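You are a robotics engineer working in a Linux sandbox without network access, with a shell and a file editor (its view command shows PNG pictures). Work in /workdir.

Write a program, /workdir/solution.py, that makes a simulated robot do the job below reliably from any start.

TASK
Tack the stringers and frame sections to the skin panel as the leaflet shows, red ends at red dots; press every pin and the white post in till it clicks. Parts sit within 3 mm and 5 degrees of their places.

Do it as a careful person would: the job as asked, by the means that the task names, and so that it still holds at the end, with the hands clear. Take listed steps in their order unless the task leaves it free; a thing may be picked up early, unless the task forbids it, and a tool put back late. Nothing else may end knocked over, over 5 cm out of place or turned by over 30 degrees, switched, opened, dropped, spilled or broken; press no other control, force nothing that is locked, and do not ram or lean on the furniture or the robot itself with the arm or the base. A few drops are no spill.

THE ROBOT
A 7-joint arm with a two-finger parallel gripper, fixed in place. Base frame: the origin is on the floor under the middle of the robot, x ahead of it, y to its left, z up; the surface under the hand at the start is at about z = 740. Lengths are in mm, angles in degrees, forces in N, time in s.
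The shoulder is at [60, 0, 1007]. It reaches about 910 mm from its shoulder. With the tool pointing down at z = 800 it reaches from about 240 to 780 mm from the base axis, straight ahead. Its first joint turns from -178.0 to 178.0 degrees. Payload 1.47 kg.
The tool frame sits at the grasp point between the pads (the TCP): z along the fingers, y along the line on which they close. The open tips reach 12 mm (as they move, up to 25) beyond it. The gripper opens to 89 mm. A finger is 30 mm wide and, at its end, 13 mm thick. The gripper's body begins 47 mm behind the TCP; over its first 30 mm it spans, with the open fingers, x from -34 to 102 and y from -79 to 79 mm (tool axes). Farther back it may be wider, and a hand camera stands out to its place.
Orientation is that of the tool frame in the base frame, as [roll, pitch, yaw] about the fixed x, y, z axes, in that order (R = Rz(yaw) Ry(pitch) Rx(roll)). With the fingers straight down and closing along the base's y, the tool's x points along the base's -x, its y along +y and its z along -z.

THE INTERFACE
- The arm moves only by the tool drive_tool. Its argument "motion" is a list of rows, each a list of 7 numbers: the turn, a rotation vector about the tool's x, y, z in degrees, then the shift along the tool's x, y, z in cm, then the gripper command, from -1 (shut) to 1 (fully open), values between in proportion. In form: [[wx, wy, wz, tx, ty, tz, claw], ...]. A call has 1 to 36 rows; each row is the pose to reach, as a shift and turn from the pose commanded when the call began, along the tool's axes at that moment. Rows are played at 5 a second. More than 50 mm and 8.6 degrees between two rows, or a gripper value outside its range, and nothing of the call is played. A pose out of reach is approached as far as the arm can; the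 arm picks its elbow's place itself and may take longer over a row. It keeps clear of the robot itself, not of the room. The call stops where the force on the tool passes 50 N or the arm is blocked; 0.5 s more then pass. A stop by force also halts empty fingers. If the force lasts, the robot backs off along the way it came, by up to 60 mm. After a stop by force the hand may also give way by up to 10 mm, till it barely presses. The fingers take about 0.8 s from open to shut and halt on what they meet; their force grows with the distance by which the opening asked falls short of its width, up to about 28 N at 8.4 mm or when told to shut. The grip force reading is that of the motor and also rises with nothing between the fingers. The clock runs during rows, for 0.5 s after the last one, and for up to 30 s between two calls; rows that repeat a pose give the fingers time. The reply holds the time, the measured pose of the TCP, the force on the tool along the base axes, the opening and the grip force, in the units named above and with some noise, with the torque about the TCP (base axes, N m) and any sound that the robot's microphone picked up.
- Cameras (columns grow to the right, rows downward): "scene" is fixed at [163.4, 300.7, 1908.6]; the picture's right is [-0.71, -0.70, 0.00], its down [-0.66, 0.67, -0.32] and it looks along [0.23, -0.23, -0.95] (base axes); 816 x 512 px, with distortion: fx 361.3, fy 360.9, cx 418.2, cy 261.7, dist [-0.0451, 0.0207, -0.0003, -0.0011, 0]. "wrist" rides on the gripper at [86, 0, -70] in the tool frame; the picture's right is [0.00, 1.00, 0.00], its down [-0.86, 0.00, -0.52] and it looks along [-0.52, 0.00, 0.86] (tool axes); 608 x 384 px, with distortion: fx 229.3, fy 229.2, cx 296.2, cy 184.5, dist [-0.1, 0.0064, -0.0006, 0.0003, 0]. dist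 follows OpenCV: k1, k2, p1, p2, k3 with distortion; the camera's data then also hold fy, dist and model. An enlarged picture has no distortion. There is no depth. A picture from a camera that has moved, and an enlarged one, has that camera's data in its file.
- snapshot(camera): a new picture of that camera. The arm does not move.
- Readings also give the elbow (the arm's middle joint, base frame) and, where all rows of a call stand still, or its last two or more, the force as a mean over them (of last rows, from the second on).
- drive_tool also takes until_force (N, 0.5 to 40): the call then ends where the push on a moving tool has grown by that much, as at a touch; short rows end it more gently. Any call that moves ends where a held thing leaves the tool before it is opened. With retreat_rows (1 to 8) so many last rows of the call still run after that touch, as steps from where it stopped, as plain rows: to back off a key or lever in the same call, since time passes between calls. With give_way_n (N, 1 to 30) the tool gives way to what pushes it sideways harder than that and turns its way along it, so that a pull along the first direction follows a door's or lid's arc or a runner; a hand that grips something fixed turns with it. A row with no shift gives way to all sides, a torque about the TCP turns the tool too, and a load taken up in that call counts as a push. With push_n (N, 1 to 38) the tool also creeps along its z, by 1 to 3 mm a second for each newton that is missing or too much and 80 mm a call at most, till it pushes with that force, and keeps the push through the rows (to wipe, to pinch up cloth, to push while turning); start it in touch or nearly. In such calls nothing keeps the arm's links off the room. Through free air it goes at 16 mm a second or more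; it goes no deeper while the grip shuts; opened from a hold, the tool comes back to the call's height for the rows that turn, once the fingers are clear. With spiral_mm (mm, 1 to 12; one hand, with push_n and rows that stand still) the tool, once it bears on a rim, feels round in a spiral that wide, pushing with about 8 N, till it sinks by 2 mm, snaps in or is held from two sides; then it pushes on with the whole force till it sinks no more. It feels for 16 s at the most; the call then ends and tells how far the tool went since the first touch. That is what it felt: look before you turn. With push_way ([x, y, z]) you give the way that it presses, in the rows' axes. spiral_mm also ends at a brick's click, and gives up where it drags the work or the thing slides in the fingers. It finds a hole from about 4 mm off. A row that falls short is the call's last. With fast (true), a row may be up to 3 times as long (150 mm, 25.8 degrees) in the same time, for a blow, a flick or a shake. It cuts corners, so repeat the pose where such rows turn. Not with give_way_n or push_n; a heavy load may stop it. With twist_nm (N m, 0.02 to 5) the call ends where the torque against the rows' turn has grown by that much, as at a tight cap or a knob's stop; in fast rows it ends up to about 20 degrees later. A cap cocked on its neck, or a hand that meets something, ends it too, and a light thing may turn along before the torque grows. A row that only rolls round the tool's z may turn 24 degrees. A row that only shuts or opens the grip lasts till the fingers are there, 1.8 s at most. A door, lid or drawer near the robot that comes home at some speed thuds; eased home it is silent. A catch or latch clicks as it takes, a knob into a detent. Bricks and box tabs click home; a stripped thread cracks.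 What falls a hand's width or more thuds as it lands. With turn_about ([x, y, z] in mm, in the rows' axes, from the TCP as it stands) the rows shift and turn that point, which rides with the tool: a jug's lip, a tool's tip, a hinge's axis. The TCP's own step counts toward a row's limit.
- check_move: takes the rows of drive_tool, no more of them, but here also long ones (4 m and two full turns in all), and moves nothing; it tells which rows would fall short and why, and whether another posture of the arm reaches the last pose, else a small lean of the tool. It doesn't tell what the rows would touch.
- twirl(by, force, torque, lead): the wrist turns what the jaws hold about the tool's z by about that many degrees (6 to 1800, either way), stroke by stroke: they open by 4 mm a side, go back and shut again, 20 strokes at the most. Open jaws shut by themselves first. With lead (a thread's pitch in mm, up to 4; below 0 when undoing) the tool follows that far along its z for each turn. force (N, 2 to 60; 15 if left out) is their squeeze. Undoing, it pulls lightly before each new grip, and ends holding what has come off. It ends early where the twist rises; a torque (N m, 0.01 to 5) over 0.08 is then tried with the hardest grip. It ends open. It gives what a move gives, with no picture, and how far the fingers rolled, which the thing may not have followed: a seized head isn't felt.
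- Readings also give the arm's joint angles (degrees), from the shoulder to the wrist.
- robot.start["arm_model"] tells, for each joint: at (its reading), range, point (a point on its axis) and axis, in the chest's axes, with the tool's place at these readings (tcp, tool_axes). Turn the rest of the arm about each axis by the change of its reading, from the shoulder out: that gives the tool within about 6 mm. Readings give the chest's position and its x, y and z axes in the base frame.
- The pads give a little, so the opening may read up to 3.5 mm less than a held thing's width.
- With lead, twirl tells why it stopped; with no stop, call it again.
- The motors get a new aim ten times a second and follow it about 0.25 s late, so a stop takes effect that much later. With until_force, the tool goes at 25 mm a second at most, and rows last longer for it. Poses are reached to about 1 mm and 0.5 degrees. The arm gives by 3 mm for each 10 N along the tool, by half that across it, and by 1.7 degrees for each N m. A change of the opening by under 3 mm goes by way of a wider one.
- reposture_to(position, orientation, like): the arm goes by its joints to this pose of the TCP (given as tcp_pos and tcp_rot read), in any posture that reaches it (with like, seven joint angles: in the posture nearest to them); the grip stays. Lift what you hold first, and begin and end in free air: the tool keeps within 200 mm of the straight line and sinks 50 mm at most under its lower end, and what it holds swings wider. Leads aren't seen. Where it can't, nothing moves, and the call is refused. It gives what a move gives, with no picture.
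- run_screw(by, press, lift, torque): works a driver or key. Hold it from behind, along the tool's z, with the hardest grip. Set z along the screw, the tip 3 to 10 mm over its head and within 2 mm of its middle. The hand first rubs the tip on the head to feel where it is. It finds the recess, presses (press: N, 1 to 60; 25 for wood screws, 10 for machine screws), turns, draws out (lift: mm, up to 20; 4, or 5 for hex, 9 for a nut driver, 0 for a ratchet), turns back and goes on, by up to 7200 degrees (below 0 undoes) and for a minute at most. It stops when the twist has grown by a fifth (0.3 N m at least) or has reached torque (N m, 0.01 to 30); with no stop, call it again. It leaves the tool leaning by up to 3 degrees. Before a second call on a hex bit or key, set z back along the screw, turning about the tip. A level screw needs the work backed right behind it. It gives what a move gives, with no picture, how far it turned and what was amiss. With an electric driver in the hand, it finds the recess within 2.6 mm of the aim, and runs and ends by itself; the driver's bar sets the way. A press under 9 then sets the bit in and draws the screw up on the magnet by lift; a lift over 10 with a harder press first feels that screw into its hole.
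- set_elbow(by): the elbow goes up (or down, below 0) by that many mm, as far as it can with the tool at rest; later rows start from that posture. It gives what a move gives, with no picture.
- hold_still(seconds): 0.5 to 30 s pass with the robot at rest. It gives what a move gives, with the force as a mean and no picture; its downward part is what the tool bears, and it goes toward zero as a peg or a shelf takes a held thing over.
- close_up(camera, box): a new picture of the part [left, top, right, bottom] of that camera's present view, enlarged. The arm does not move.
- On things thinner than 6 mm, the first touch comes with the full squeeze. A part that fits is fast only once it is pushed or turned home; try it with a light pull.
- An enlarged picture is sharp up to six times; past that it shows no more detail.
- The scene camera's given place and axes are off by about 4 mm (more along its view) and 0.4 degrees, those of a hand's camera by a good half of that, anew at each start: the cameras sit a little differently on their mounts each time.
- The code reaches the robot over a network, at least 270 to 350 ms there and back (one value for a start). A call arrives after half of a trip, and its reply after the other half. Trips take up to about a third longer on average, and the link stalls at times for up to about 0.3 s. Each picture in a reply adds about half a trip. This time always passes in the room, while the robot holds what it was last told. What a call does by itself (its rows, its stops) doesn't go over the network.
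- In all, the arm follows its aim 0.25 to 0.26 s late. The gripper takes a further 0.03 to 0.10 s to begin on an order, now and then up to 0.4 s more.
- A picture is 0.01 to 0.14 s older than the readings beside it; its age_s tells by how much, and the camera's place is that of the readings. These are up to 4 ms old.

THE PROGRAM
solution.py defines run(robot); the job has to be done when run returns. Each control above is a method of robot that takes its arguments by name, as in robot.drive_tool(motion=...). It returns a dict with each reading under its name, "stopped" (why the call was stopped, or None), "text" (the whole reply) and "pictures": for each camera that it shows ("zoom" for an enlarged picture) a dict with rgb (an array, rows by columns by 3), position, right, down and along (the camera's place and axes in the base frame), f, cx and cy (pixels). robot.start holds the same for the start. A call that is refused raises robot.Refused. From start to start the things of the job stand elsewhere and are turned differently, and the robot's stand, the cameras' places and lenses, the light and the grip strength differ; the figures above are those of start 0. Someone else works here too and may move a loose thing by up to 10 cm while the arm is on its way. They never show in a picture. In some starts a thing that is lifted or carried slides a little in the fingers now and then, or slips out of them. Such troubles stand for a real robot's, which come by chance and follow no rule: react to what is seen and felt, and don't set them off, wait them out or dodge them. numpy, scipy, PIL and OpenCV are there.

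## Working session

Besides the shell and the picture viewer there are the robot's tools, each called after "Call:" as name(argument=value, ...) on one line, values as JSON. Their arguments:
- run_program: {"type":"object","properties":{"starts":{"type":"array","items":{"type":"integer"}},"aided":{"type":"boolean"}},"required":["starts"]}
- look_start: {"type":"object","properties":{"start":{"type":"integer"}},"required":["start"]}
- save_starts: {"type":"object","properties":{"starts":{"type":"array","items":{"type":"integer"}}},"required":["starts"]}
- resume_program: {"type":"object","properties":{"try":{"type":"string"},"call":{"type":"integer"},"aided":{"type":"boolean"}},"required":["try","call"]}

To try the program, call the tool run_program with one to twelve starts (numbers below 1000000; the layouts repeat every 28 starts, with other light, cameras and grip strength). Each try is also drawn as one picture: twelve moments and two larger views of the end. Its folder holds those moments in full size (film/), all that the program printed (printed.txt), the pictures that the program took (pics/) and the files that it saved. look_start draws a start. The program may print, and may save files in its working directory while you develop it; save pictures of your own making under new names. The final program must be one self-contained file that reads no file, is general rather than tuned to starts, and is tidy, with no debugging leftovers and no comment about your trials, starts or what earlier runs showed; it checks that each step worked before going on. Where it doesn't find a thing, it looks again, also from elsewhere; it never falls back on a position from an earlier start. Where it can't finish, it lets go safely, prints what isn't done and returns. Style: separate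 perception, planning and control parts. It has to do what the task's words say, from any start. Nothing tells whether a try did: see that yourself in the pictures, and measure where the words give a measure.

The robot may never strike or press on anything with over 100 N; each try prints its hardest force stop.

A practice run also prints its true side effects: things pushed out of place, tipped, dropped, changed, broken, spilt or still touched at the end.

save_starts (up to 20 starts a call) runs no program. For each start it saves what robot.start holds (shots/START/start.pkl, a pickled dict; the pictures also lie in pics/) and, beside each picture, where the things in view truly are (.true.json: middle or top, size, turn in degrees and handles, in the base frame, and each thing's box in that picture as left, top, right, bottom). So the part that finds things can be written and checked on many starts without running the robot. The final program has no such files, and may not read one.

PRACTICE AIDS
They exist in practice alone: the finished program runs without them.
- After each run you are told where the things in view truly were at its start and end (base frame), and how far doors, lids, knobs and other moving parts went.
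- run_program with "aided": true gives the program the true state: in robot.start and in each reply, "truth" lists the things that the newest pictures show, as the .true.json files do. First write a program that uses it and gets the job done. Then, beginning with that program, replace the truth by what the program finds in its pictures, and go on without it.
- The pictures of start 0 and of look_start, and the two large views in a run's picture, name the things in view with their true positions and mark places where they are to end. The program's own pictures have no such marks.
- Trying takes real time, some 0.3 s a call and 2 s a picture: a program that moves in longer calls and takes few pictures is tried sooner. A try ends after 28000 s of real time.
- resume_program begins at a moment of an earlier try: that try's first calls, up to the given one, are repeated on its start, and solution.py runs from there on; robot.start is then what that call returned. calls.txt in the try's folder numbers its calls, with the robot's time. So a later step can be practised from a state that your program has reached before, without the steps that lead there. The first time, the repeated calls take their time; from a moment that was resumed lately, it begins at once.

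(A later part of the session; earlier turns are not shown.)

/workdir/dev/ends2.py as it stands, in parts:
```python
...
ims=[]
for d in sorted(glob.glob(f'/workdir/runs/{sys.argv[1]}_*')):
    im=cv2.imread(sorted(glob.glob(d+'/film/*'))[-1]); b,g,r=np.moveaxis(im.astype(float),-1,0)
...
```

View /workdir/pics/a.png

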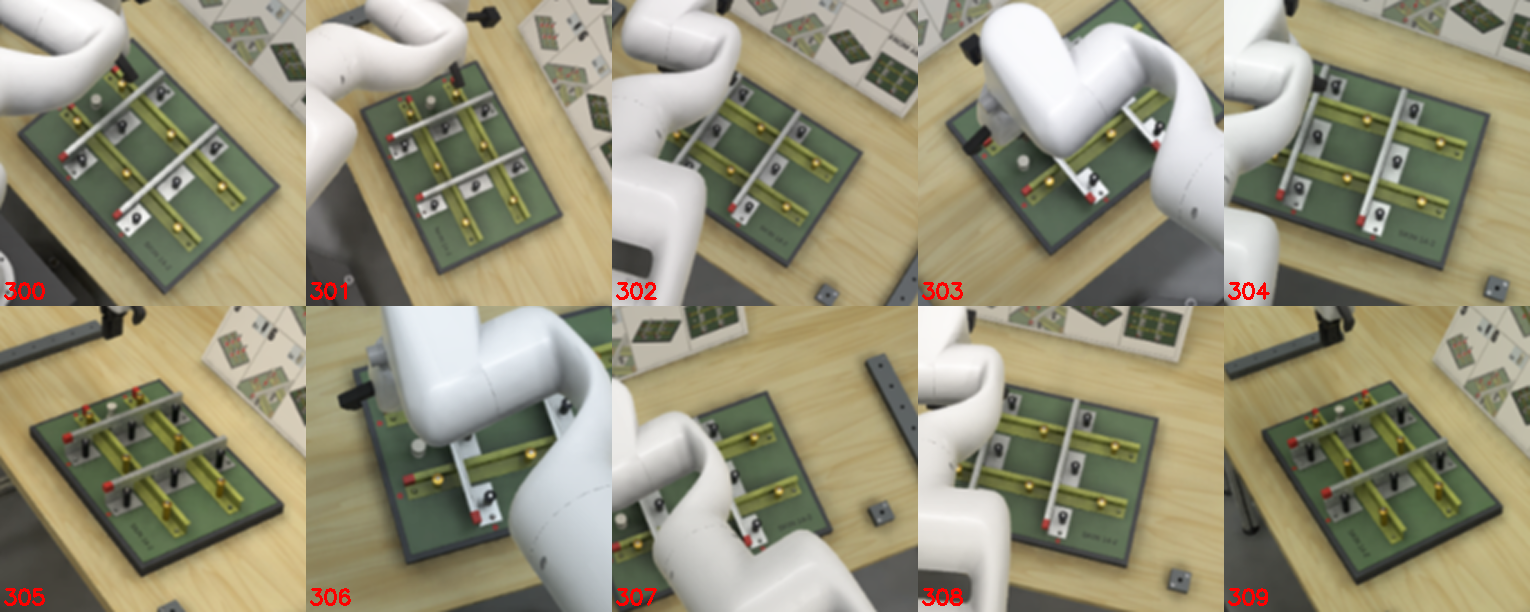

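Call:
run_program(starts=[310,311,312,313,314,315,316,317,318])

```text
start 310: the program ran to its end; ended at 1475 s after 826 calls; force stops 0; side effects: none; picture: runs/064_start310/film.png
truly, at the start (base frame, mm): stringer middle [592.0, 167.0, 751.0], turned 0.0 degrees; frame section middle [617.0, -309.0, 760.0], turned -90.0 degrees; stringer middle [592.0, 232.0, 751.0], turned 0.0 degrees; frame section middle [617.0, -381.0, 760.0], turned -90.0 degrees; gold tack pin middle [810.0, 330.0, 746.0], turned 8.0 degrees; gold tack pin middle [410.0, 294.0, 746.0], turned 83.0 degrees; gold tack pin middle [433.0, 386.0, 746.0], turned -163.0 degrees; gold tack pin middle [403.0, 100.0, 746.0], turned 167.0 degrees; gold tack pin middle [533.0, 393.0, 746.0], turned -92.0 degrees; gold tack pin middle [736.0, 108.0, 746.0], turned 82.0 degrees; black tack pin middle [724.0, -542.0, 746.0], turned 123.0 degrees; black tack pin middle [420.0, -398.0, 746.0], turned -1.0 degrees; black tack pin middle [504.0, -355.0, 746.0], turned 83.0 degrees; black tack pin middle [401.0, -313.0, 746.0], turned 170.0 degrees; black tack pin middle [498.0, -288.0, 746.0], turned -87.0 degrees; black tack pin middle [528.0, -503.0, 746.0], turned 20.0 degrees
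truly, at the end (base frame, mm): stringer middle [637.0, -73.0, 773.0], turned -90.0 degrees; frame section middle [582.0, 1.0, 782.0], turned -90.0 degrees; stringer middle [537.0, -73.0, 773.0], turned -90.0 degrees; frame section middle [582.0, -129.0, 782.0], turned -90.0 degrees; gold tack pin middle [532.0, -193.0, 775.0], turned 74.0 degrees; gold tack pin middle [632.0, -73.0, 775.0], turned 110.0 degrees; gold tack pin middle [632.0, 47.0, 775.0], turned 68.0 degrees; gold tack pin middle [632.0, -193.0, 775.0], turned 105.0 degrees; gold tack pin middle [532.0, 47.0, 775.0], turned 71.0 degrees; gold tack pin middle [532.0, -73.0, 775.0], turned 132.0 degrees; black tack pin middle [494.0, -138.0, 775.0], turned -80.0 degrees; black tack pin middle [670.0, -138.0, 775.0], turned -144.0 degrees; black tack pin middle [582.0, -8.0, 775.0], turned -173.0 degrees; black tack pin middle [670.0, -8.0, 775.0], turned -151.0 degrees; black tack pin middle [494.0, -8.0, 775.0], turned -14.0 degrees; black tack pin middle [582.0, -138.0, 775.0], turned -144.0 degrees
Trying again: a frame section is not where it was seen
Trying again: a black pin was not gripped
All parts are set.

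start 311: the program ran to its end; ended at 1277 s after 757 calls; force stops 0; side effects: none; picture: runs/064_start311/film.png
truly, at the start (base frame, mm): stringer middle [451.0, 308.0, 751.0], turned 0.0 degrees; frame section middle [476.0, -167.0, 760.0], turned -90.0 degrees; stringer middle [451.0, 373.0, 751.0], turned 0.0 degrees; frame section middle [476.0, -239.0, 760.0], turned -90.0 degrees; gold tack pin middle [670.0, 337.0, 746.0], turned -104.0 degrees; gold tack pin middle [329.0, 549.0, 746.0], turned -29.0 degrees; gold tack pin middle [663.0, 432.0, 746.0], turned 17.0 degrees; gold tack pin middle [270.0, 432.0, 746.0], turned -169.0 degrees; gold tack pin middle [503.0, 556.0, 746.0], turned 87.0 degrees; gold tack pin middle [619.0, 456.0, 746.0], turned -41.0 degrees; black tack pin middle [295.0, -137.0, 746.0], turned 163.0 degrees; black tack pin middle [383.0, -412.0, 746.0], turned 149.0 degrees; black tack pin middle [262.0, -218.0, 746.0], turned -68.0 degrees; black tack pin middle [305.0, -281.0, 746.0], turned 148.0 degrees; black tack pin middle [317.0, -389.0, 746.0], turned 85.0 degrees; black tack pin middle [677.0, -320.0, 746.0], turned -39.0 degrees
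truly, at the end (base frame, mm): stringer middle [495.0, 68.0, 773.0], turned -90.0 degrees; frame section middle [441.0, 143.0, 782.0], turned -90.0 degrees; stringer middle [395.0, 68.0, 773.0], turned -90.0 degrees; frame section middle [441.0, 12.0, 782.0], turned -90.0 degrees; gold tack pin middle [491.0, 69.0, 775.0], turned 72.0 degrees; gold tack pin middle [391.0, 189.0, 775.0], turned 72.0 degrees; gold tack pin middle [391.0, -51.0, 775.0], turned 115.0 degrees; gold tack pin middle [491.0, 189.0, 775.0], turned 71.0 degrees; gold tack pin middle [391.0, 69.0, 775.0], turned 64.0 degrees; gold tack pin middle [491.0, -51.0, 775.0], turned 109.0 degrees; black tack pin middle [353.0, 4.0, 775.0], turned -55.0 degrees; black tack pin middle [441.0, 133.0, 775.0], turned -178.0 degrees; black tack pin middle [441.0, 4.0, 775.0], turned -161.0 degrees; black tack pin middle [529.0, 4.0, 775.0], turned -152.0 degrees; black tack pin middle [529.0, 134.0, 775.0], turned -148.0 degrees; black tack pin middle [353.0, 134.0, 775.0], turned -159.0 degrees
Trying again: a gold pin has left the fingers
Trying again: a black pin has left the fingers
All parts are set.

start 312: the program ran to its end; ended at 1544 s after 875 calls; force stops 0; side effects: none; picture: runs/064_start312/film.png
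truly, at the start (base frame, mm): stringer middle [451.0, 167.0, 751.0], turned 0.0 degrees; frame section middle [476.0, -309.0, 760.0], turned -90.0 degrees; stringer middle [451.0, 232.0, 751.0], turned 0.0 degrees; frame section middle [476.0, -381.0, 760.0], turned -90.0 degrees; gold tack pin middle [310.0, 410.0, 746.0], turned 110.0 degrees; gold tack pin middle [535.0, 378.0, 746.0], turned -157.0 degrees; gold tack pin middle [289.0, 283.0, 746.0], turned 178.0 degrees; gold tack pin middle [281.0, 103.0, 746.0], turned 58.0 degrees; gold tack pin middle [655.0, 112.0, 746.0], turned -126.0 degrees; gold tack pin middle [371.0, 400.0, 746.0], turned 150.0 degrees; black tack pin middle [286.0, -269.0, 746.0], turned 22.0 degrees; black tack pin middle [671.0, -376.0, 746.0], turned -5.0 degrees; black tack pin middle [298.0, -441.0, 746.0], turned -136.0 degrees; black tack pin middle [564.0, -504.0, 746.0], turned 6.0 degrees; black tack pin middle [291.0, -566.0, 746.0], turned 33.0 degrees; black tack pin middle [592.0, -545.0, 746.0], turned -127.0 degrees
truly, at the end (base frame, mm): stringer middle [495.0, -73.0, 773.0], turned -90.0 degrees; frame section middle [441.0, 1.0, 782.0], turned -90.0 degrees; stringer middle [396.0, -73.0, 773.0], turned -90.0 degrees; frame section middle [441.0, -129.0, 782.0], turned -90.0 degrees; gold tack pin middle [491.0, -193.0, 775.0], turned 99.0 degrees; gold tack pin middle [491.0, 47.0, 775.0], turned 70.0 degrees; gold tack pin middle [391.0, 47.0, 775.0], turned 65.0 degrees; gold tack pin middle [391.0, -193.0, 775.0], turned -42.0 degrees; gold tack pin middle [491.0, -73.0, 775.0], turned 126.0 degrees; gold tack pin middle [391.0, -73.0, 775.0], turned 175.0 degrees; black tack pin middle [529.0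, -8.0, 775.0], turned -149.0 degrees; black tack pin middle [353.0, -138.0, 775.0], turned -147.0 degrees; black tack pin middle [353.0, -8.0, 775.0], turned 170.0 degrees; black tack pin middle [441.0, -138.0, 775.0], turned -86.0 degrees; black tack pin middle [529.0, -138.0, 775.0], turned -105.0 degrees; black tack pin middle [441.0, -8.0, 775.0], turned -171.0 degrees
Trying again: a gold pin has left the fingers
Trying again: a frame section has left the fingers
All parts are set.

start 313: the program ran to its end; ended at 1363 s after 785 calls; force stops 0; side effects: none; picture: runs/064_start313/film.png
truly, at the start (base frame, mm): stringer middle [486.0, 343.0, 751.0], turned 0.0 degrees; frame section middle [511.0, -132.0, 760.0], turned -90.0 degrees; stringer middle [486.0, 408.0, 751.0], turned 0.0 degrees; frame section middle [511.0, -204.0, 760.0], turned -90.0 degrees; gold tack pin middle [338.0, 531.0, 746.0], turned -130.0 degrees; gold tack pin middle [300.0, 199.0, 746.0], turned -28.0 degrees; gold tack pin middle [307.0, 424.0, 746.0], turned -33.0 degrees; gold tack pin middle [389.0, 608.0, 746.0], turned -79.0 degrees; gold tack pin middle [569.0, 535.0, 746.0], turned 134.0 degrees; gold tack pin middle [446.0, 600.0, 746.0], turned 121.0 degrees; black tack pin middle [464.0, -357.0, 746.0], turned -52.0 degrees; black tack pin middle [288.0, -46.0, 746.0], turned -173.0 degrees; black tack pin middle [572.0, -327.0, 746.0], turned 48.0 degrees; black tack pin middle [706.0, -303.0, 746.0], turned 145.0 degrees; black tack pin middle [651.0, -168.0, 746.0], turned 94.0 degrees; black tack pin middle [695.0, -231.0, 746.0], turned -99.0 degrees
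truly, at the end (base frame, mm): stringer middle [530.0, 103.0, 773.0], turned -90.0 degrees; frame section middle [477.0, 178.0, 782.0], turned -90.0 degrees; stringer middle [431.0, 104.0, 773.0], turned -90.0 degrees; frame section middle [476.0, 48.0, 782.0], turned -90.0 degrees; gold tack pin middle [526.0, 224.0, 775.0], turned 71.0 degrees; gold tack pin middle [426.0, -16.0, 775.0], turned 103.0 degrees; gold tack pin middle [526.0, -16.0, 775.0], turned 111.0 degrees; gold tack pin middle [526.0, 104.0, 775.0], turned 78.0 degrees; gold tack pin middle [426.0, 224.0, 775.0], turned 54.0 degrees; gold tack pin middle [426.0, 104.0, 775.0], turned 104.0 degrees; black tack pin middle [564.0, 169.0, 775.0], turned -148.0 degrees; black tack pin middle [388.0, 169.0, 775.0], turned -161.0 degrees; black tack pin middle [564.0, 39.0, 775.0], turned -67.0 degrees; black tack pin middle [388.0, 39.0, 775.0], turned -126.0 degrees; black tack pin middle [476.0, 39.0, 775.0], turned -155.0 degrees; black tack pin middle [476.0, 169.0, 775.0], turned -172.0 degrees
Trying again: a black pin was not gripped
All parts are set.

start 314: the program ran to its end; ended at 1418 s after 826 calls; force stops 0; side effects: none; picture: runs/064_start314/film.png
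truly, at the start (base frame, mm): stringer middle [251.0, 487.0, 751.0], turned 45.0 degrees; frame section middle [605.0, 168.0, 760.0], turned -45.0 degrees; stringer middle [205.0, 533.0, 751.0], turned 45.0 degrees; frame section middle [656.0, 117.0, 760.0], turned -45.0 degrees; gold tack pin middle [46.0, 537.0, 746.0], turned 172.0 degrees; gold tack pin middle [195.0, 772.0, 746.0], turned 180.0 degrees; gold tack pin middle [278.0, 749.0, 746.0], turned -143.0 degrees; gold tack pin middle [156.0, 597.0, 768.0], turned -45.0 degrees; gold tack pin middle [15.0, 620.0, 746.0], turned 58.0 degrees; gold tack pin middle [190.0, 335.0, 746.0], turned -146.0 degrees; black tack pin middle [427.0, 86.0, 746.0], turned -140.0 degrees; black tack pin middle [913.0, 161.0, 746.0], turned -108.0 degrees; black tack pin middle [657.0, -106.0, 746.0], turned -156.0 degrees; black tack pin middle [324.0, 146.0, 746.0], turned -101.0 degrees; black tack pin middle [728.0, -68.0, 746.0], turned 80.0 degrees; black tack pin middle [710.0, 299.0, 746.0], turned -88.0 degrees
truly, at the end (base frame, mm): stringer middle [452.0, 349.0, 773.0], turned -45.0 degrees; frame section middle [361.0, 362.0, 782.0], turned -45.0 degrees; stringer middle [381.0, 278.0, 773.0], turned -45.0 degrees; frame section middle [453.0, 271.0, 782.0], turned -45.0 degrees; gold tack pin middle [378.0, 275.0, 775.0], turned -140.0 degrees; gold tack pin middle [533.0, 261.0, 775.0], turned -40.0 degrees; gold tack pin middle [293.0, 360.0, 775.0], turned 61.0 degrees; gold tack pin middle [363.0, 431.0, 775.0], turned 139.0 degrees; gold tack pin middle [448.0, 346.0, 775.0], turned 157.0 degrees; gold tack pin middle [463.0, 190.0, 775.0], turned 121.0 degrees; black tack pin middle [397.0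, 202.0, 775.0], turned -155.0 degrees; black tack pin middle [367.0, 357.0, 775.0], turned -116.0 degrees; black tack pin middle [429.0, 418.0, 775.0], turned -104.0 degrees; black tack pin middle [459.0, 265.0, 775.0], turned -128.0 degrees; black tack pin middle [521.0, 327.0, 775.0], turned -106.0 degrees; black tack pin middle [305.0, 294.0, 775.0], turned -117.0 degrees
Trying again: a gold pin was not gripped
All parts are set.

start 315: the program ran to its end; ended at 1512 s after 840 calls; force stops 0; side effects: none; picture: runs/064_start315/film.png
truly, at the start (base frame, mm): stringer middle [486.0, 273.0, 751.0], turned 0.0 degrees; frame section middle [511.0, -203.0, 760.0], turned -90.0 degrees; stringer middle [473.0, 342.0, 751.0], turned 0.0 degrees; frame section middle [511.0, -275.0, 760.0], turned -90.0 degrees; gold tack pin middle [328.0, 155.0, 756.0], turned -63.0 degrees; gold tack pin middle [366.0, 515.0, 746.0], turned -88.0 degrees; gold tack pin middle [720.0, 354.0, 746.0], turned -79.0 degrees; gold tack pin middle [308.0, 482.0, 746.0], turned -127.0 degrees; gold tack pin middle [662.0, 414.0, 746.0], turned 47.0 degrees; gold tack pin middle [546.0, 557.0, 746.0], turned -103.0 degrees; black tack pin middle [485.0, -443.0, 746.0], turned 19.0 degrees; black tack pin middle [651.0, -130.0, 746.0], turned 163.0 degrees; black tack pin middle [316.0, -211.0, 746.0], turned 156.0 degrees; black tack pin middle [461.0, -480.0, 746.0], turned 147.0 degrees; black tack pin middle [673.0, -154.0, 746.0], turned -159.0 degrees; black tack pin middle [295.0, -336.0, 746.0], turned -47.0 degrees
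truly, at the end (base frame, mm): stringer middle [531.0, 33.0, 773.0], turned -90.0 degrees; frame section middle [476.0, 107.0, 782.0], turned -90.0 degrees; stringer middle [431.0, 33.0, 773.0], turned -90.0 degrees; frame section middle [477.0, -23.0, 782.0], turned -90.0 degrees; gold tack pin middle [426.0, 33.0, 775.0], turned -64.0 degrees; gold tack pin middle [526.0, -87.0, 775.0], turned 108.0 degrees; gold tack pin middle [426.0, 153.0, 775.0], turned 72.0 degrees; gold tack pin middle [526.0, 153.0, 775.0], turned 71.0 degrees; gold tack pin middle [426.0, -87.0, 775.0], turned 115.0 degrees; gold tack pin middle [526.0, 33.0, 775.0], turned 67.0 degrees; black tack pin middle [564.0, -32.0, 775.0], turned -136.0 degrees; black tack pin middle [476.0, -32.0, 775.0], turned -24.0 degrees; black tack pin middle [476.0, 98.0, 775.0], turned -159.0 degrees; black tack pin middle [388.0, 98.0, 775.0], turned 165.0 degrees; black tack pin middle [388.0, -32.0, 775.0], turned -147.0 degrees; black tack pin middle [564.0, 98.0, 775.0], turned -148.0 degrees
Trying again: a gold pin has moved in the fingers
Trying again: a black pin has left the fingers
Trying again: a black pin has left the fingers
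Trying again: a black pin has moved in the fingers
All parts are set.

start 316: the program ran to its end; ended at 1486 s after 827 calls; force stops 0; side effects: none; picture: runs/064_start316/film.png
truly, at the start (base frame, mm): stringer middle [486.0, 131.0, 751.0], turned 0.0 degrees; frame section middle [511.0, -344.0, 760.0], turned -90.0 degrees; stringer middle [486.0, 196.0, 751.0], turned 0.0 degrees; frame section middle [511.0, -416.0, 760.0], turned -90.0 degrees; gold tack pin middle [315.0, 289.0, 746.0], turned 140.0 degrees; gold tack pin middle [290.0, 247.0, 746.0], turned 28.0 degrees; gold tack pin middle [401.0, 329.0, 746.0], turned -49.0 degrees; gold tack pin middle [632.0, 274.0, 746.0], turned -64.0 degrees; gold tack pin middle [367.0, 358.0, 746.0], turned -90.0 degrees; gold tack pin middle [332.0, 341.0, 746.0], turned 52.0 degrees; black tack pin middle [682.0, -504.0, 746.0], turned -19.0 degrees; black tack pin middle [733.0, -411.0, 746.0], turned 149.0 degrees; black tack pin middle [306.0, -511.0, 746.0], turned 130.0 degrees; black tack pin middle [379.0, -607.0, 746.0], turned 162.0 degrees; black tack pin middle [345.0, -460.0, 746.0], turned -110.0 degrees; black tack pin middle [487.0, -591.0, 746.0], turned 94.0 degrees
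truly, at the end (base frame, mm): stringer middle [530.0, -108.0, 773.0], turned -90.0 degrees; frame section middle [477.0, -34.0, 782.0], turned -90.0 degrees; stringer middle [431.0, -109.0, 773.0], turned -90.0 degrees; frame section middle [477.0, -165.0, 782.0], turned -90.0 degrees; gold tack pin middle [426.0, 12.0, 775.0], turned 51.0 degrees; gold tack pin middle [526.0, -228.0, 775.0], turned 112.0 degrees; gold tack pin middle [426.0, -228.0, 775.0], turned 85.0 degrees; gold tack pin middle [426.0, -108.0, 775.0], turned 77.0 degrees; gold tack pin middle [526.0, 12.0, 775.0], turned -165.0 degrees; gold tack pin middle [526.0, -108.0, 775.0], turned 110.0 degrees; black tack pin middle [476.0, -173.0, 775.0], turned 155.0 degrees; black tack pin middle [388.0, -173.0, 775.0], turned -144.0 degrees; black tack pin middle [388.0, -43.0, 775.0], turned -160.0 degrees; black tack pin middle [564.0, -43.0, 775.0], turned -149.0 degrees; black tack pin middle [476.0, -43.0, 775.0], turned -171.0 degrees; black tack pin middle [564.0, -173.0, 775.0], turned -136.0 degrees
Trying again: a gold pin has moved in the fingers
Trying again: a gold pin has moved in the fingers
All parts are set.

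start 317: the program ran to its end; ended at 1261 s after 741 calls; force stops 0; side effects: none; picture: runs/064_start317/film.png
truly, at the start (base frame, mm): stringer middle [463.0, 93.0, 751.0], turned 0.0 degrees; frame section middle [476.0, -380.0, 760.0], turned -90.0 degrees; stringer middle [451.0, 161.0, 751.0], turned 0.0 degrees; frame section middle [476.0, -452.0, 760.0], turned -90.0 degrees; gold tack pin middle [351.0, 334.0, 746.0], turned 85.0 degrees; gold tack pin middle [429.0, 369.0, 746.0], turned -64.0 degrees; gold tack pin middle [705.0, 327.0, 746.0], turned -143.0 degrees; gold tack pin middle [674.0, 284.0, 746.0], turned -120.0 degrees; gold tack pin middle [287.0, 43.0, 746.0], turned -7.0 degrees; gold tack pin middle [694.0, 253.0, 746.0], turned -15.0 degrees; black tack pin middle [656.0, -430.0, 746.0], turned 149.0 degrees; black tack pin middle [280.0, -542.0, 746.0], turned 147.0 degrees; black tack pin middle [283.0, -463.0, 746.0], turned 82.0 degrees; black tack pin middle [627.0, -330.0, 746.0], turned -71.0 degrees; black tack pin middle [578.0, -560.0, 746.0], turned -100.0 degrees; black tack pin middle [397.0, -595.0, 746.0], turned -49.0 degrees
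truly, at the end (base frame, mm): stringer middle [495.0, -144.0, 773.0], turned -90.0 degrees; frame section middle [441.0, -70.0, 782.0], turned -90.0 degrees; stringer middle [395.0, -144.0, 773.0], turned -90.0 degrees; frame section middle [441.0, -200.0, 782.0], turned -90.0 degrees; gold tack pin middle [491.0, -24.0, 775.0], turned 119.0 degrees; gold tack pin middle [391.0, -144.0, 775.0], turned 119.0 degrees; gold tack pin middle [391.0, -24.0, 775.0], turned 98.0 degrees; gold tack pin middle [491.0, -144.0, 775.0], turned 125.0 degrees; gold tack pin middle [391.0, -264.0, 775.0], turned 165.0 degrees; gold tack pin middle [491.0, -264.0, 775.0], turned 96.0 degrees; black tack pin middle [353.0, -209.0, 775.0], turned 176.0 degrees; black tack pin middle [529.0, -208.0, 775.0], turned 164.0 degrees; black tack pin middle [529.0, -79.0, 775.0], turned -127.0 degrees; black tack pin middle [441.0, -79.0, 775.0], turned -159.0 degrees; black tack pin middle [441.0, -209.0, 775.0], turned -175.0 degrees; black tack pin middle [353.0, -79.0, 775.0], turned 125.0 degrees
All parts are set.

start 318: the program ran to its end; ended at 1361 s after 809 calls; force stops 0; side effects: none; picture: runs/064_start318/film.png
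truly, at the start (base frame, mm): stringer middle [251.0, 487.0, 751.0], turned 45.0 degrees; frame section middle [605.0, 168.0, 760.0], turned -45.0 degrees; stringer middle [205.0, 533.0, 751.0], turned 45.0 degrees; frame section middle [656.0, 117.0, 760.0], turned -45.0 degrees; gold tack pin middle [-53.0, 559.0, 746.0], turned -97.0 degrees; gold tack pin middle [316.0, 704.0, 746.0], turned 110.0 degrees; gold tack pin middle [46.0, 615.0, 746.0], turned -43.0 degrees; gold tack pin middle [54.0, 450.0, 746.0], turned -37.0 degrees; gold tack pin middle [306.0, 764.0, 746.0], turned -129.0 degrees; gold tack pin middle [174.0, 773.0, 746.0], turned 59.0 degrees; black tack pin middle [670.0, -106.0, 746.0], turned -105.0 degrees; black tack pin middle [474.0, 36.0, 746.0], turned 115.0 degrees; black tack pin middle [742.0, 248.0, 746.0], turned -99.0 degrees; black tack pin middle [469.0, -11.0, 746.0], turned 17.0 degrees; black tack pin middle [810.0, 299.0, 746.0], turned -145.0 degrees; black tack pin middle [654.0, 298.0, 746.0], turned -147.0 degrees
truly, at the end (base frame, mm): stringer middle [452.0, 349.0, 773.0], turned -45.0 degrees; frame section middle [361.0, 363.0, 782.0], turned -45.0 degrees; stringer middle [381.0, 278.0, 773.0], turned -45.0 degrees; frame section middle [453.0, 271.0, 782.0], turned -45.0 degrees; gold tack pin middle [533.0, 261.0, 775.0], turned -175.0 degrees; gold tack pin middle [293.0, 360.0, 775.0], turned 70.0 degrees; gold tack pin middle [364.0, 431.0, 775.0], turned 117.0 degrees; gold tack pin middle [448.0, 346.0, 775.0], turned 157.0 degrees; gold tack pin middle [378.0, 275.0, 775.0], turned 170.0 degrees; gold tack pin middle [463.0, 190.0, 775.0], turned -36.0 degrees; black tack pin middle [521.0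, 326.0, 775.0], turned -103.0 degrees; black tack pin middle [459.0, 265.0, 775.0], turned -172.0 degrees; black tack pin middle [305.0, 294.0, 775.0], turned -117.0 degrees; black tack pin middle [367.0, 356.0, 775.0], turned -113.0 degrees; black tack pin middle [397.0, 202.0, 775.0], turned -87.0 degrees; black tack pin middle [429.0, 419.0, 775.0], turned -106.0 degrees
Trying again: a gold pin was not gripped
All parts are set.
```

```bash
cd /workdir; cat > dev/ends3.py <<'E'
# ends3.py RUN : the post's spot in the large wrist end view, and the last unlabelled frame -> pics/a.png
import sys,glob,cv2,numpy as np
ims=[]
for d in sorted(glob.glob(f'/workdir/runs/{sys.argv[1]}_*')):
    w=cv2.imread(d+'/film.png')[600:,640:]; w=cv2.resize(w[85:195,255:365],(165,165),interpolation=cv2.INTER_CUBIC)
    im=cv2.imread(sorted(glob.glob(d+'/film/*'))[-1]); b,g,r=np.moveaxis(im.astype(float),-1,0)
    m=cv2.morphologyEx(((g>1.12*r)&(g>1.12*b)).astype(np.uint8),cv2.MORPH_CLOSE,np.ones((15,15),np.uint8))
    n,l,st,c=cv2.connectedComponentsWithStats(m); x,y=c[1+st[1:,4].argmax()].astype(int)
    im=cv2.getRectSubPix(im,(165,165),(float(x),float(y-8))); cv2.putText(im,d.split('start')[1],(3,160),0,.6,(0,0,255),2); ims.append(np.vstack([im,w]))
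cv2.imwrite('/workdir/pics/a.png',np.hstack(ims))
E
python3 dev/ends3.py 064
```

```text
(no output)
```

View /workdir/pics/a.png

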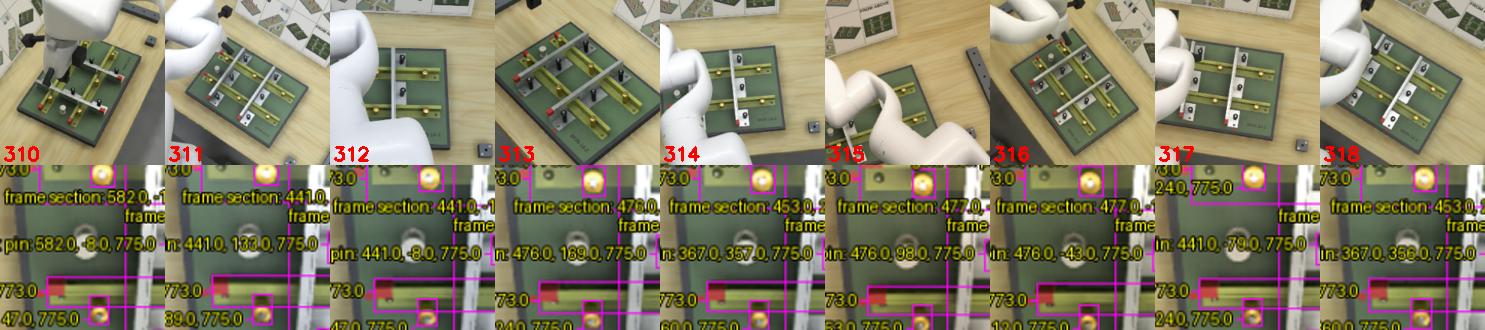

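Call:
run_program(starts=[319,320,321,322,323,324,325,326,327])

```text
start 319: the program ran to its end; ended at 1434 s after 840 calls; force stops 0; side effects: none; picture: runs/065_start319/film.png
truly, at the start (base frame, mm): stringer middle [486.0, 273.0, 751.0], turned 0.0 degrees; frame section middle [511.0, -203.0, 760.0], turned -90.0 degrees; stringer middle [486.0, 338.0, 751.0], turned 0.0 degrees; frame section middle [511.0, -275.0, 760.0], turned -90.0 degrees; gold tack pin middle [285.0, 278.0, 746.0], turned 137.0 degrees; gold tack pin middle [314.0, 437.0, 746.0], turned -68.0 degrees; gold tack pin middle [302.0, 207.0, 746.0], turned 1.0 degrees; gold tack pin middle [428.0, 491.0, 746.0], turned 132.0 degrees; gold tack pin middle [328.0, 388.0, 746.0], turned 64.0 degrees; gold tack pin middle [725.0, 384.0, 746.0], turned 92.0 degrees; black tack pin middle [368.0, -452.0, 746.0], turned -7.0 degrees; black tack pin middle [700.0, -211.0, 746.0], turned 152.0 degrees; black tack pin middle [325.0, -299.0, 746.0], turned 58.0 degrees; black tack pin middle [333.0, -402.0, 746.0], turned 88.0 degrees; black tack pin middle [733.0, -253.0, 746.0], turned -90.0 degrees; black tack pin middle [541.0, -440.0, 746.0], turned 110.0 degrees
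truly, at the end (base frame, mm): stringer middle [531.0, 34.0, 773.0], turned -90.0 degrees; frame section middle [477.0, 107.0, 782.0], turned -90.0 degrees; stringer middle [431.0, 33.0, 773.0], turned -90.0 degrees; frame section middle [477.0, -23.0, 782.0], turned -90.0 degrees; gold tack pin middle [526.0, 33.0, 775.0], turned 14.0 degrees; gold tack pin middle [526.0, 153.0, 775.0], turned 72.0 degrees; gold tack pin middle [426.0, 33.0, 775.0], turned 68.0 degrees; gold tack pin middle [526.0, -87.0, 775.0], turned 155.0 degrees; gold tack pin middle [426.0, -87.0, 775.0], turned 115.0 degrees; gold tack pin middle [426.0, 153.0, 775.0], turned 86.0 degrees; black tack pin middle [476.0, -32.0, 775.0], turned 157.0 degrees; black tack pin middle [564.0, -32.0, 775.0], turned 164.0 degrees; black tack pin middle [388.0, 98.0, 775.0], turned -178.0 degrees; black tack pin middle [564.0, 98.0, 775.0], turned -148.0 degrees; black tack pin middle [476.0, 98.0, 775.0], turned -162.0 degrees; black tack pin middle [388.0, -31.0, 775.0], turned -115.0 degrees
All parts are set.

start 320: the program ran to its end; ended at 1242 s after 732 calls; force stops 0; side effects: none; picture: runs/065_start320/film.png
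truly, at the start (base frame, mm): stringer middle [551.0, 310.0, 751.0], turned 0.0 degrees; frame section middle [547.0, -167.0, 760.0], turned -90.0 degrees; stringer middle [522.0, 373.0, 751.0], turned 0.0 degrees; frame section middle [547.0, -239.0, 760.0], turned -90.0 degrees; gold tack pin middle [721.0, 527.0, 746.0], turned 179.0 degrees; gold tack pin middle [390.0, 550.0, 746.0], turned -108.0 degrees; gold tack pin middle [369.0, 473.0, 746.0], turned -51.0 degrees; gold tack pin middle [331.0, 171.0, 746.0], turned 138.0 degrees; gold tack pin middle [790.0, 432.0, 746.0], turned -58.0 degrees; gold tack pin middle [676.0, 471.0, 746.0], turned -15.0 degrees; black tack pin middle [456.0, -288.0, 746.0], turned -85.0 degrees; black tack pin middle [753.0, -207.0, 746.0], turned -92.0 degrees; black tack pin middle [323.0, 14.0, 746.0], turned -135.0 degrees; black tack pin middle [376.0, -129.0, 746.0], turned -8.0 degrees; black tack pin middle [655.0, -385.0, 746.0], turned 166.0 degrees; black tack pin middle [386.0, -399.0, 746.0], turned 84.0 degrees
truly, at the end (base frame, mm): stringer middle [566.0, 68.0, 773.0], turned -90.0 degrees; frame section middle [512.0, 142.0, 782.0], turned -90.0 degrees; stringer middle [466.0, 68.0, 773.0], turned -90.0 degrees; frame section middle [511.0, 13.0, 782.0], turned -90.0 degrees; gold tack pin middle [462.0, -51.0, 775.0], turned 155.0 degrees; gold tack pin middle [562.0, 189.0, 775.0], turned 71.0 degrees; gold tack pin middle [462.0, 69.0, 775.0], turned 68.0 degrees; gold tack pin middle [462.0, 188.0, 775.0], turned 52.0 degrees; gold tack pin middle [562.0, -51.0, 775.0], turned 118.0 degrees; gold tack pin middle [562.0, 68.0, 775.0], turned 69.0 degrees; black tack pin middle [424.0, 3.0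, 775.0], turned 65.0 degrees; black tack pin middle [599.0, 4.0, 775.0], turned -151.0 degrees; black tack pin middle [512.0, 4.0, 775.0], turned -127.0 degrees; black tack pin middle [424.0, 134.0, 775.0], turned 173.0 degrees; black tack pin middle [599.0, 133.0, 775.0], turned -153.0 degrees; black tack pin middle [512.0, 134.0, 775.0], turned -162.0 degrees
All parts are set.

start 321: the program ran to its end; ended at 1354 s after 766 calls; force stops 0; side effects: none; picture: runs/065_start321/film.png
truly, at the start (base frame, mm): stringer middle [451.0, 308.0, 751.0], turned 0.0 degrees; frame section middle [476.0, -167.0, 760.0], turned -90.0 degrees; stringer middle [451.0, 373.0, 751.0], turned 0.0 degrees; frame section middle [476.0, -239.0, 760.0], turned -90.0 degrees; gold tack pin middle [359.0, 512.0, 746.0], turned 114.0 degrees; gold tack pin middle [251.0, 425.0, 746.0], turned 63.0 degrees; gold tack pin middle [283.0, 490.0, 746.0], turned 12.0 degrees; gold tack pin middle [734.0, 398.0, 746.0], turned -61.0 degrees; gold tack pin middle [662.0, 416.0, 746.0], turned -100.0 degrees; gold tack pin middle [542.0, 545.0, 746.0], turned -85.0 degrees; black tack pin middle [320.0, -420.0, 746.0], turned 149.0 degrees; black tack pin middle [641.0, -411.0, 746.0], turned 25.0 degrees; black tack pin middle [698.0, -290.0, 746.0], turned 145.0 degrees; black tack pin middle [394.0, -386.0, 746.0], turned 135.0 degrees; black tack pin middle [459.0, -394.0, 746.0], turned 50.0 degrees; black tack pin middle [641.0, -346.0, 746.0], turned -113.0 degrees
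truly, at the end (base frame, mm): stringer middle [495.0, 69.0, 773.0], turned -90.0 degrees; frame section middle [441.0, 142.0, 782.0], turned -90.0 degrees; stringer middle [395.0, 68.0, 773.0], turned -90.0 degrees; frame section middle [441.0, 12.0, 782.0], turned -90.0 degrees; gold tack pin middle [391.0, -51.0, 775.0], turned 175.0 degrees; gold tack pin middle [491.0, 189.0, 775.0], turned 71.0 degrees; gold tack pin middle [391.0, 189.0, 775.0], turned 71.0 degrees; gold tack pin middle [391.0, 69.0, 775.0], turned 48.0 degrees; gold tack pin middle [491.0, -51.0, 775.0], turned 100.0 degrees; gold tack pin middle [491.0, 69.0, 775.0], turned 69.0 degrees; black tack pin middle [441.0, 134.0, 775.0], turned -179.0 degrees; black tack pin middle [353.0, 4.0, 775.0], turned 42.0 degrees; black tack pin middle [441.0, 4.0, 775.0], turned -143.0 degrees; black tack pin middle [529.0, 133.0, 775.0], turned -165.0 degrees; black tack pin middle [529.0, 4.0, 775.0], turned -105.0 degrees; black tack pin middle [353.0, 133.0, 775.0], turned -148.0 degrees
Trying again: a stringer is not where it was seen
Trying again: a black pin has left the fingers
All parts are set.

start 322: the program ran to its end; ended at 1508 s after 859 calls; force stops 0; side effects: none; picture: runs/065_start322/film.png
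truly, at the start (base frame, mm): stringer middle [451.0, 308.0, 751.0], turned 0.0 degrees; frame section middle [476.0, -167.0, 760.0], turned -90.0 degrees; stringer middle [451.0, 373.0, 751.0], turned 0.0 degrees; frame section middle [476.0, -239.0, 760.0], turned -90.0 degrees; gold tack pin middle [272.0, 521.0, 746.0], turned -125.0 degrees; gold tack pin middle [600.0, 508.0, 746.0], turned 125.0 degrees; gold tack pin middle [263.0, 401.0, 746.0], turned -110.0 degrees; gold tack pin middle [292.0, 449.0, 746.0], turned -52.0 degrees; gold tack pin middle [278.0, 244.0, 746.0], turned 146.0 degrees; gold tack pin middle [342.0, 558.0, 746.0], turned -175.0 degrees; black tack pin middle [264.0, -132.0, 746.0], turned -145.0 degrees; black tack pin middle [294.0, -71.0, 746.0], turned -158.0 degrees; black tack pin middle [393.0, -402.0, 746.0], turned 3.0 degrees; black tack pin middle [297.0, -415.0, 746.0], turned -109.0 degrees; black tack pin middle [522.0, -439.0, 746.0], turned -28.0 degrees; black tack pin middle [619.0, -383.0, 746.0], turned -57.0 degrees
truly, at the end (base frame, mm): stringer middle [495.0, 69.0, 773.0], turned -90.0 degrees; frame section middle [441.0, 142.0, 782.0], turned -90.0 degrees; stringer middle [395.0, 69.0, 773.0], turned -90.0 degrees; frame section middle [441.0, 12.0, 782.0], turned -90.0 degrees; gold tack pin middle [491.0, 189.0, 775.0], turned 80.0 degrees; gold tack pin middle [391.0, -51.0, 775.0], turned 85.0 degrees; gold tack pin middle [491.0, 69.0, 775.0], turned 71.0 degrees; gold tack pin middle [491.0, -52.0, 775.0], turned 106.0 degrees; gold tack pin middle [391.0, 189.0, 775.0], turned 53.0 degrees; gold tack pin middle [391.0, 69.0, 775.0], turned 97.0 degrees; black tack pin middle [441.0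, 3.0, 775.0], turned 151.0 degrees; black tack pin middle [353.0, 3.0, 775.0], turned 163.0 degrees; black tack pin middle [353.0, 134.0, 775.0], turned -155.0 degrees; black tack pin middle [441.0, 133.0, 775.0], turned 166.0 degrees; black tack pin middle [529.0, 3.0, 775.0], turned 161.0 degrees; black tack pin middle [529.0, 133.0, 775.0], turned -152.0 degrees
All parts are set.

start 323: the program ran to its end; ended at 1431 s after 815 calls; force stops 0; side effects: none; picture: runs/065_start323/film.png
truly, at the start (base frame, mm): stringer middle [451.0, 308.0, 751.0], turned 0.0 degrees; frame section middle [477.0, -171.0, 760.0], turned -93.0 degrees; stringer middle [451.0, 373.0, 751.0], turned 0.0 degrees; frame section middle [476.0, -239.0, 760.0], turned -90.0 degrees; gold tack pin middle [298.0, 562.0, 746.0], turned 86.0 degrees; gold tack pin middle [580.0, 537.0, 746.0], turned 24.0 degrees; gold tack pin middle [420.0, 454.0, 768.0], turned -90.0 degrees; gold tack pin middle [387.0, 550.0, 746.0], turned -117.0 degrees; gold tack pin middle [300.0, 426.0, 746.0], turned -121.0 degrees; gold tack pin middle [640.0, 489.0, 746.0], turned 24.0 degrees; black tack pin middle [292.0, -30.0, 756.0], turned 23.0 degrees; black tack pin middle [280.0, -86.0, 746.0], turned 167.0 degrees; black tack pin middle [304.0, -264.0, 746.0], turned -53.0 degrees; black tack pin middle [317.0, -153.0, 746.0], turned -85.0 degrees; black tack pin middle [708.0, -222.0, 746.0], turned 5.0 degrees; black tack pin middle [616.0, -357.0, 746.0], turned -144.0 degrees
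truly, at the end (base frame, mm): stringer middle [495.0, 68.0, 773.0], turned -90.0 degrees; frame section middle [441.0, 142.0, 782.0], turned -90.0 degrees; stringer middle [396.0, 68.0, 773.0], turned -90.0 degrees; frame section middle [441.0, 12.0, 782.0], turned -90.0 degrees; gold tack pin middle [391.0, 69.0, 775.0], turned 49.0 degrees; gold tack pin middle [491.0, 69.0, 775.0], turned 71.0 degrees; gold tack pin middle [491.0, 189.0, 775.0], turned -20.0 degrees; gold tack pin middle [391.0, 189.0, 775.0], turned 72.0 degrees; gold tack pin middle [491.0, -51.0, 775.0], turned 123.0 degrees; gold tack pin middle [391.0, -52.0, 775.0], turned 113.0 degrees; black tack pin middle [353.0, 4.0, 775.0], turned 76.0 degrees; black tack pin middle [441.0, 4.0, 775.0], turned -57.0 degrees; black tack pin middle [529.0, 134.0, 775.0], turned -148.0 degrees; black tack pin middle [529.0, 4.0, 775.0], turned -123.0 degrees; black tack pin middle [353.0, 134.0, 775.0], turned 65.0 degrees; black tack pin middle [441.0, 134.0, 775.0], turned -158.0 degrees
Trying again: a black pin has left the fingers
Trying again: a black pin has left the fingers
Trying again: a black pin has left the fingers
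All parts are set.

start 324: the program ran to its end; ended at 1385 s after 795 calls; force stops 0; side effects: none; picture: runs/065_start324/film.png
truly, at the start (base frame, mm): stringer middle [251.0, 487.0, 751.0], turned 45.0 degrees; frame section middle [605.0, 168.0, 760.0], turned -45.0 degrees; stringer middle [205.0, 533.0, 751.0], turned 45.0 degrees; frame section middle [656.0, 117.0, 760.0], turned -45.0 degrees; gold tack pin middle [151.0, 321.0, 746.0], turned 40.0 degrees; gold tack pin middle [403.0, 634.0, 746.0], turned -161.0 degrees; gold tack pin middle [359.0, 677.0, 746.0], turned 178.0 degrees; gold tack pin middle [322.0, 732.0, 746.0], turned 11.0 degrees; gold tack pin middle [185.0, 753.0, 746.0], turned 117.0 degrees; gold tack pin middle [31.0, 472.0, 746.0], turned -164.0 degrees; black tack pin middle [574.0, -25.0, 746.0], turned -173.0 degrees; black tack pin middle [827.0, 196.0, 746.0], turned -28.0 degrees; black tack pin middle [600.0, -100.0, 746.0], turned 136.0 degrees; black tack pin middle [708.0, -77.0, 746.0], turned -122.0 degrees; black tack pin middle [638.0, 301.0, 746.0], turned -95.0 degrees; black tack pin middle [484.0, 57.0, 746.0], turned 139.0 degrees
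truly, at the end (base frame, mm): stringer middle [452.0, 349.0, 773.0], turned -45.0 degrees; frame section middle [361.0, 363.0, 782.0], turned -45.0 degrees; stringer middle [381.0, 278.0, 773.0], turned -45.0 degrees; frame section middle [453.0, 271.0, 782.0], turned -45.0 degrees; gold tack pin middle [448.0, 346.0, 775.0], turned 157.0 degrees; gold tack pin middle [463.0, 190.0, 775.0], turned 152.0 degrees; gold tack pin middle [533.0, 261.0, 775.0], turned 170.0 degrees; gold tack pin middle [364.0, 431.0, 775.0], turned 114.0 degrees; gold tack pin middle [293.0, 360.0, 775.0], turned 87.0 degrees; gold tack pin middle [378.0, 275.0, 775.0], turned 161.0 degrees; black tack pin middle [367.0, 356.0, 775.0], turned -159.0 degrees; black tack pin middle [429.0, 418.0, 775.0], turned -105.0 degrees; black tack pin middle [459.0, 264.0, 775.0], turned -80.0 degrees; black tack pin middle [305.0, 294.0, 775.0], turned -118.0 degrees; black tack pin middle [397.0, 202.0, 775.0], turned -63.0 degrees; black tack pin middle [521.0, 327.0, 775.0], turned -102.0 degrees
All parts are set.

start 325: the program ran to its end; ended at 1553 s after 923 calls; force stops 0; side effects: none; picture: runs/065_start325/film.png
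truly, at the start (base frame, mm): stringer middle [486.0, 343.0, 751.0], turned 0.0 degrees; frame section middle [511.0, -132.0, 760.0], turned -90.0 degrees; stringer middle [486.0, 408.0, 751.0], turned 0.0 degrees; frame section middle [511.0, -204.0, 760.0], turned -90.0 degrees; gold tack pin middle [332.0, 271.0, 746.0], turned -5.0 degrees; gold tack pin middle [373.0, 614.0, 746.0], turned 99.0 degrees; gold tack pin middle [305.0, 292.0, 746.0], turned 135.0 degrees; gold tack pin middle [289.0, 371.0, 746.0], turned -21.0 degrees; gold tack pin middle [363.0, 555.0, 746.0], turned -139.0 degrees; gold tack pin middle [682.0, 489.0, 746.0], turned 176.0 degrees; black tack pin middle [320.0, -317.0, 746.0], turned -42.0 degrees; black tack pin middle [286.0, -120.0, 746.0], turned 10.0 degrees; black tack pin middle [515.0, -400.0, 746.0], turned 124.0 degrees; black tack pin middle [626.0, -259.0, 746.0], turned 133.0 degrees; black tack pin middle [618.0, -370.0, 746.0], turned -54.0 degrees; black tack pin middle [667.0, -116.0, 746.0], turned 140.0 degrees
truly, at the end (base frame, mm): stringer middle [530.0, 103.0, 773.0], turned -90.0 degrees; frame section middle [476.0, 178.0, 782.0], turned -90.0 degrees; stringer middle [430.0, 104.0, 773.0], turned -90.0 degrees; frame section middle [476.0, 48.0, 782.0], turned -90.0 degrees; gold tack pin middle [426.0, -16.0, 775.0], turned 116.0 degrees; gold tack pin middle [526.0, -16.0, 775.0], turned 125.0 degrees; gold tack pin middle [426.0, 104.0, 775.0], turned 15.0 degrees; gold tack pin middle [526.0, 104.0, 775.0], turned 25.0 degrees; gold tack pin middle [526.0, 224.0, 775.0], turned 41.0 degrees; gold tack pin middle [426.0, 224.0, 775.0], turned 93.0 degrees; black tack pin middle [476.0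, 169.0, 775.0], turned -158.0 degrees; black tack pin middle [564.0, 39.0, 775.0], turned -147.0 degrees; black tack pin middle [388.0, 169.0, 775.0], turned -169.0 degrees; black tack pin middle [388.0, 39.0, 775.0], turned 172.0 degrees; black tack pin middle [564.0, 169.0, 775.0], turned -148.0 degrees; black tack pin middle [476.0, 39.0, 775.0], turned -156.0 degrees
Trying again: a gold pin has left the fingers
Trying again: a gold pin has moved in the fingers
Trying again: a gold pin has left the fingers
All parts are set.

start 326: the program ran to its end; ended at 1404 s after 807 calls; force stops 0; side effects: none; picture: runs/065_start326/film.png
truly, at the start (base frame, mm): stringer middle [416.0, 202.0, 751.0], turned 0.0 degrees; frame section middle [440.0, -274.0, 760.0], turned -90.0 degrees; stringer middle [416.0, 267.0, 751.0], turned 0.0 degrees; frame section middle [440.0, -346.0, 760.0], turned -90.0 degrees; gold tack pin middle [494.0, 435.0, 746.0], turned -32.0 degrees; gold tack pin middle [238.0, 112.0, 746.0], turned 97.0 degrees; gold tack pin middle [593.0, 151.0, 746.0], turned 4.0 degrees; gold tack pin middle [324.0, 420.0, 746.0], turned 48.0 degrees; gold tack pin middle [236.0, 304.0, 746.0], turned -21.0 degrees; gold tack pin middle [675.0, 272.0, 746.0], turned 38.0 degrees; black tack pin middle [260.0, -251.0, 746.0], turned 39.0 degrees; black tack pin middle [631.0, -496.0, 746.0], turned -18.0 degrees; black tack pin middle [618.0, -332.0, 746.0], turned -145.0 degrees; black tack pin middle [261.0, -449.0, 746.0], turned -128.0 degrees; black tack pin middle [600.0, -235.0, 746.0], turned 136.0 degrees; black tack pin middle [315.0, -316.0, 746.0], turned 107.0 degrees
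truly, at the end (base frame, mm): stringer middle [460.0, -38.0, 773.0], turned -90.0 degrees; frame section middle [406.0, 36.0, 782.0], turned -90.0 degrees; stringer middle [360.0, -38.0, 773.0], turned -90.0 degrees; frame section middle [406.0, -94.0, 782.0], turned -90.0 degrees; gold tack pin middle [456.0, -38.0, 775.0], turned 109.0 degrees; gold tack pin middle [356.0, -157.0, 775.0], turned -155.0 degrees; gold tack pin middle [456.0, -157.0, 775.0], turned 82.0 degrees; gold tack pin middle [456.0, 82.0, 775.0], turned 60.0 degrees; gold tack pin middle [355.0, -38.0, 775.0], turned 136.0 degrees; gold tack pin middle [356.0, 82.0, 775.0], turned 71.0 degrees; black tack pin middle [405.0, -102.0, 775.0], turned -116.0 degrees; black tack pin middle [318.0, -103.0, 775.0], turned -125.0 degrees; black tack pin middle [406.0, 27.0, 775.0], turned -161.0 degrees; black tack pin middle [318.0, 28.0, 775.0], turned -150.0 degrees; black tack pin middle [494.0, -103.0, 775.0], turned 165.0 degrees; black tack pin middle [493.0, 27.0, 775.0], turned -75.0 degrees
All parts are set.

start 327: the program ran to its end; ended at 1333 s after 778 calls; force stops 0; side effects: none; picture: runs/065_start327/film.png
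truly, at the start (base frame, mm): stringer middle [486.0, 202.0, 751.0], turned 0.0 degrees; frame section middle [511.0, -273.0, 760.0], turned -90.0 degrees; stringer middle [486.0, 267.0, 751.0], turned 0.0 degrees; frame section middle [511.0, -345.0, 760.0], turned -90.0 degrees; gold tack pin middle [303.0, 113.0, 746.0], turned -17.0 degrees; gold tack pin middle [321.0, 389.0, 746.0], turned -118.0 degrees; gold tack pin middle [386.0, 395.0, 746.0], turned 80.0 degrees; gold tack pin middle [317.0, 326.0, 746.0], turned -175.0 degrees; gold tack pin middle [553.0, 431.0, 746.0], turned -103.0 degrees; gold tack pin middle [406.0, 480.0, 746.0], turned 104.0 degrees; black tack pin middle [688.0, -379.0, 746.0], turned -166.0 degrees; black tack pin middle [331.0, -549.0, 746.0], turned 148.0 degrees; black tack pin middle [692.0, -439.0, 746.0], turned -54.0 degrees; black tack pin middle [553.0, -520.0, 746.0], turned -113.0 degrees; black tack pin middle [362.0, -236.0, 746.0], turned 56.0 degrees; black tack pin middle [377.0, -493.0, 746.0], turned -78.0 degrees
truly, at the end (base frame, mm): stringer middle [530.0, -38.0, 773.0], turned -90.0 degrees; frame section middle [477.0, 36.0, 782.0], turned -90.0 degrees; stringer middle [431.0, -38.0, 773.0], turned -90.0 degrees; frame section middle [477.0, -94.0, 782.0], turned -90.0 degrees; gold tack pin middle [426.0, -37.0, 775.0], turned 137.0 degrees; gold tack pin middle [526.0, 83.0, 775.0], turned 71.0 degrees; gold tack pin middle [426.0, -157.0, 775.0], turned 95.0 degrees; gold tack pin middle [526.0, -157.0, 775.0], turned -56.0 degrees; gold tack pin middle [526.0, -37.0, 775.0], turned 118.0 degrees; gold tack pin middle [426.0, 83.0, 775.0], turned 36.0 degrees; black tack pin middle [388.0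, 27.0, 775.0], turned -171.0 degrees; black tack pin middle [564.0, 27.0, 775.0], turned -152.0 degrees; black tack pin middle [388.0, -102.0, 775.0], turned 145.0 degrees; black tack pin middle [564.0, -102.0, 775.0], turned -165.0 degrees; black tack pin middle [476.0, -102.0, 775.0], turned -125.0 degrees; black tack pin middle [476.0, 27.0, 775.0], turned -170.0 degrees
Trying again: a gold pin is not where it was seen
All parts are set.
```

```bash
cd /workdir; python3 dev/ends3.py 065; cat runs/06[345]_*/printed.txt | sed -E 's/a (gold pin|black pin|stringer|frame section|white post)/X/' | sort | uniq -c; echo "tries with a retry: $(grep -l Trying runs/06[345]_*/printed.txt | wc -l)"; md5sum solution.py runs/06[345]_*/solution.py | cut -c1-32 | sort | uniq -c
```

```text
     28 All parts are set.
      1 Trying again: X does not find its hole
     19 Trying again: X has left the fingers
      8 Trying again: X has moved in the fingers
      5 Trying again: X is not where it was seen
      6 Trying again: X was not gripped
tries with a retry: 19
     29 f3bcfc3ab36e985453cbe38fcb9f290a
```

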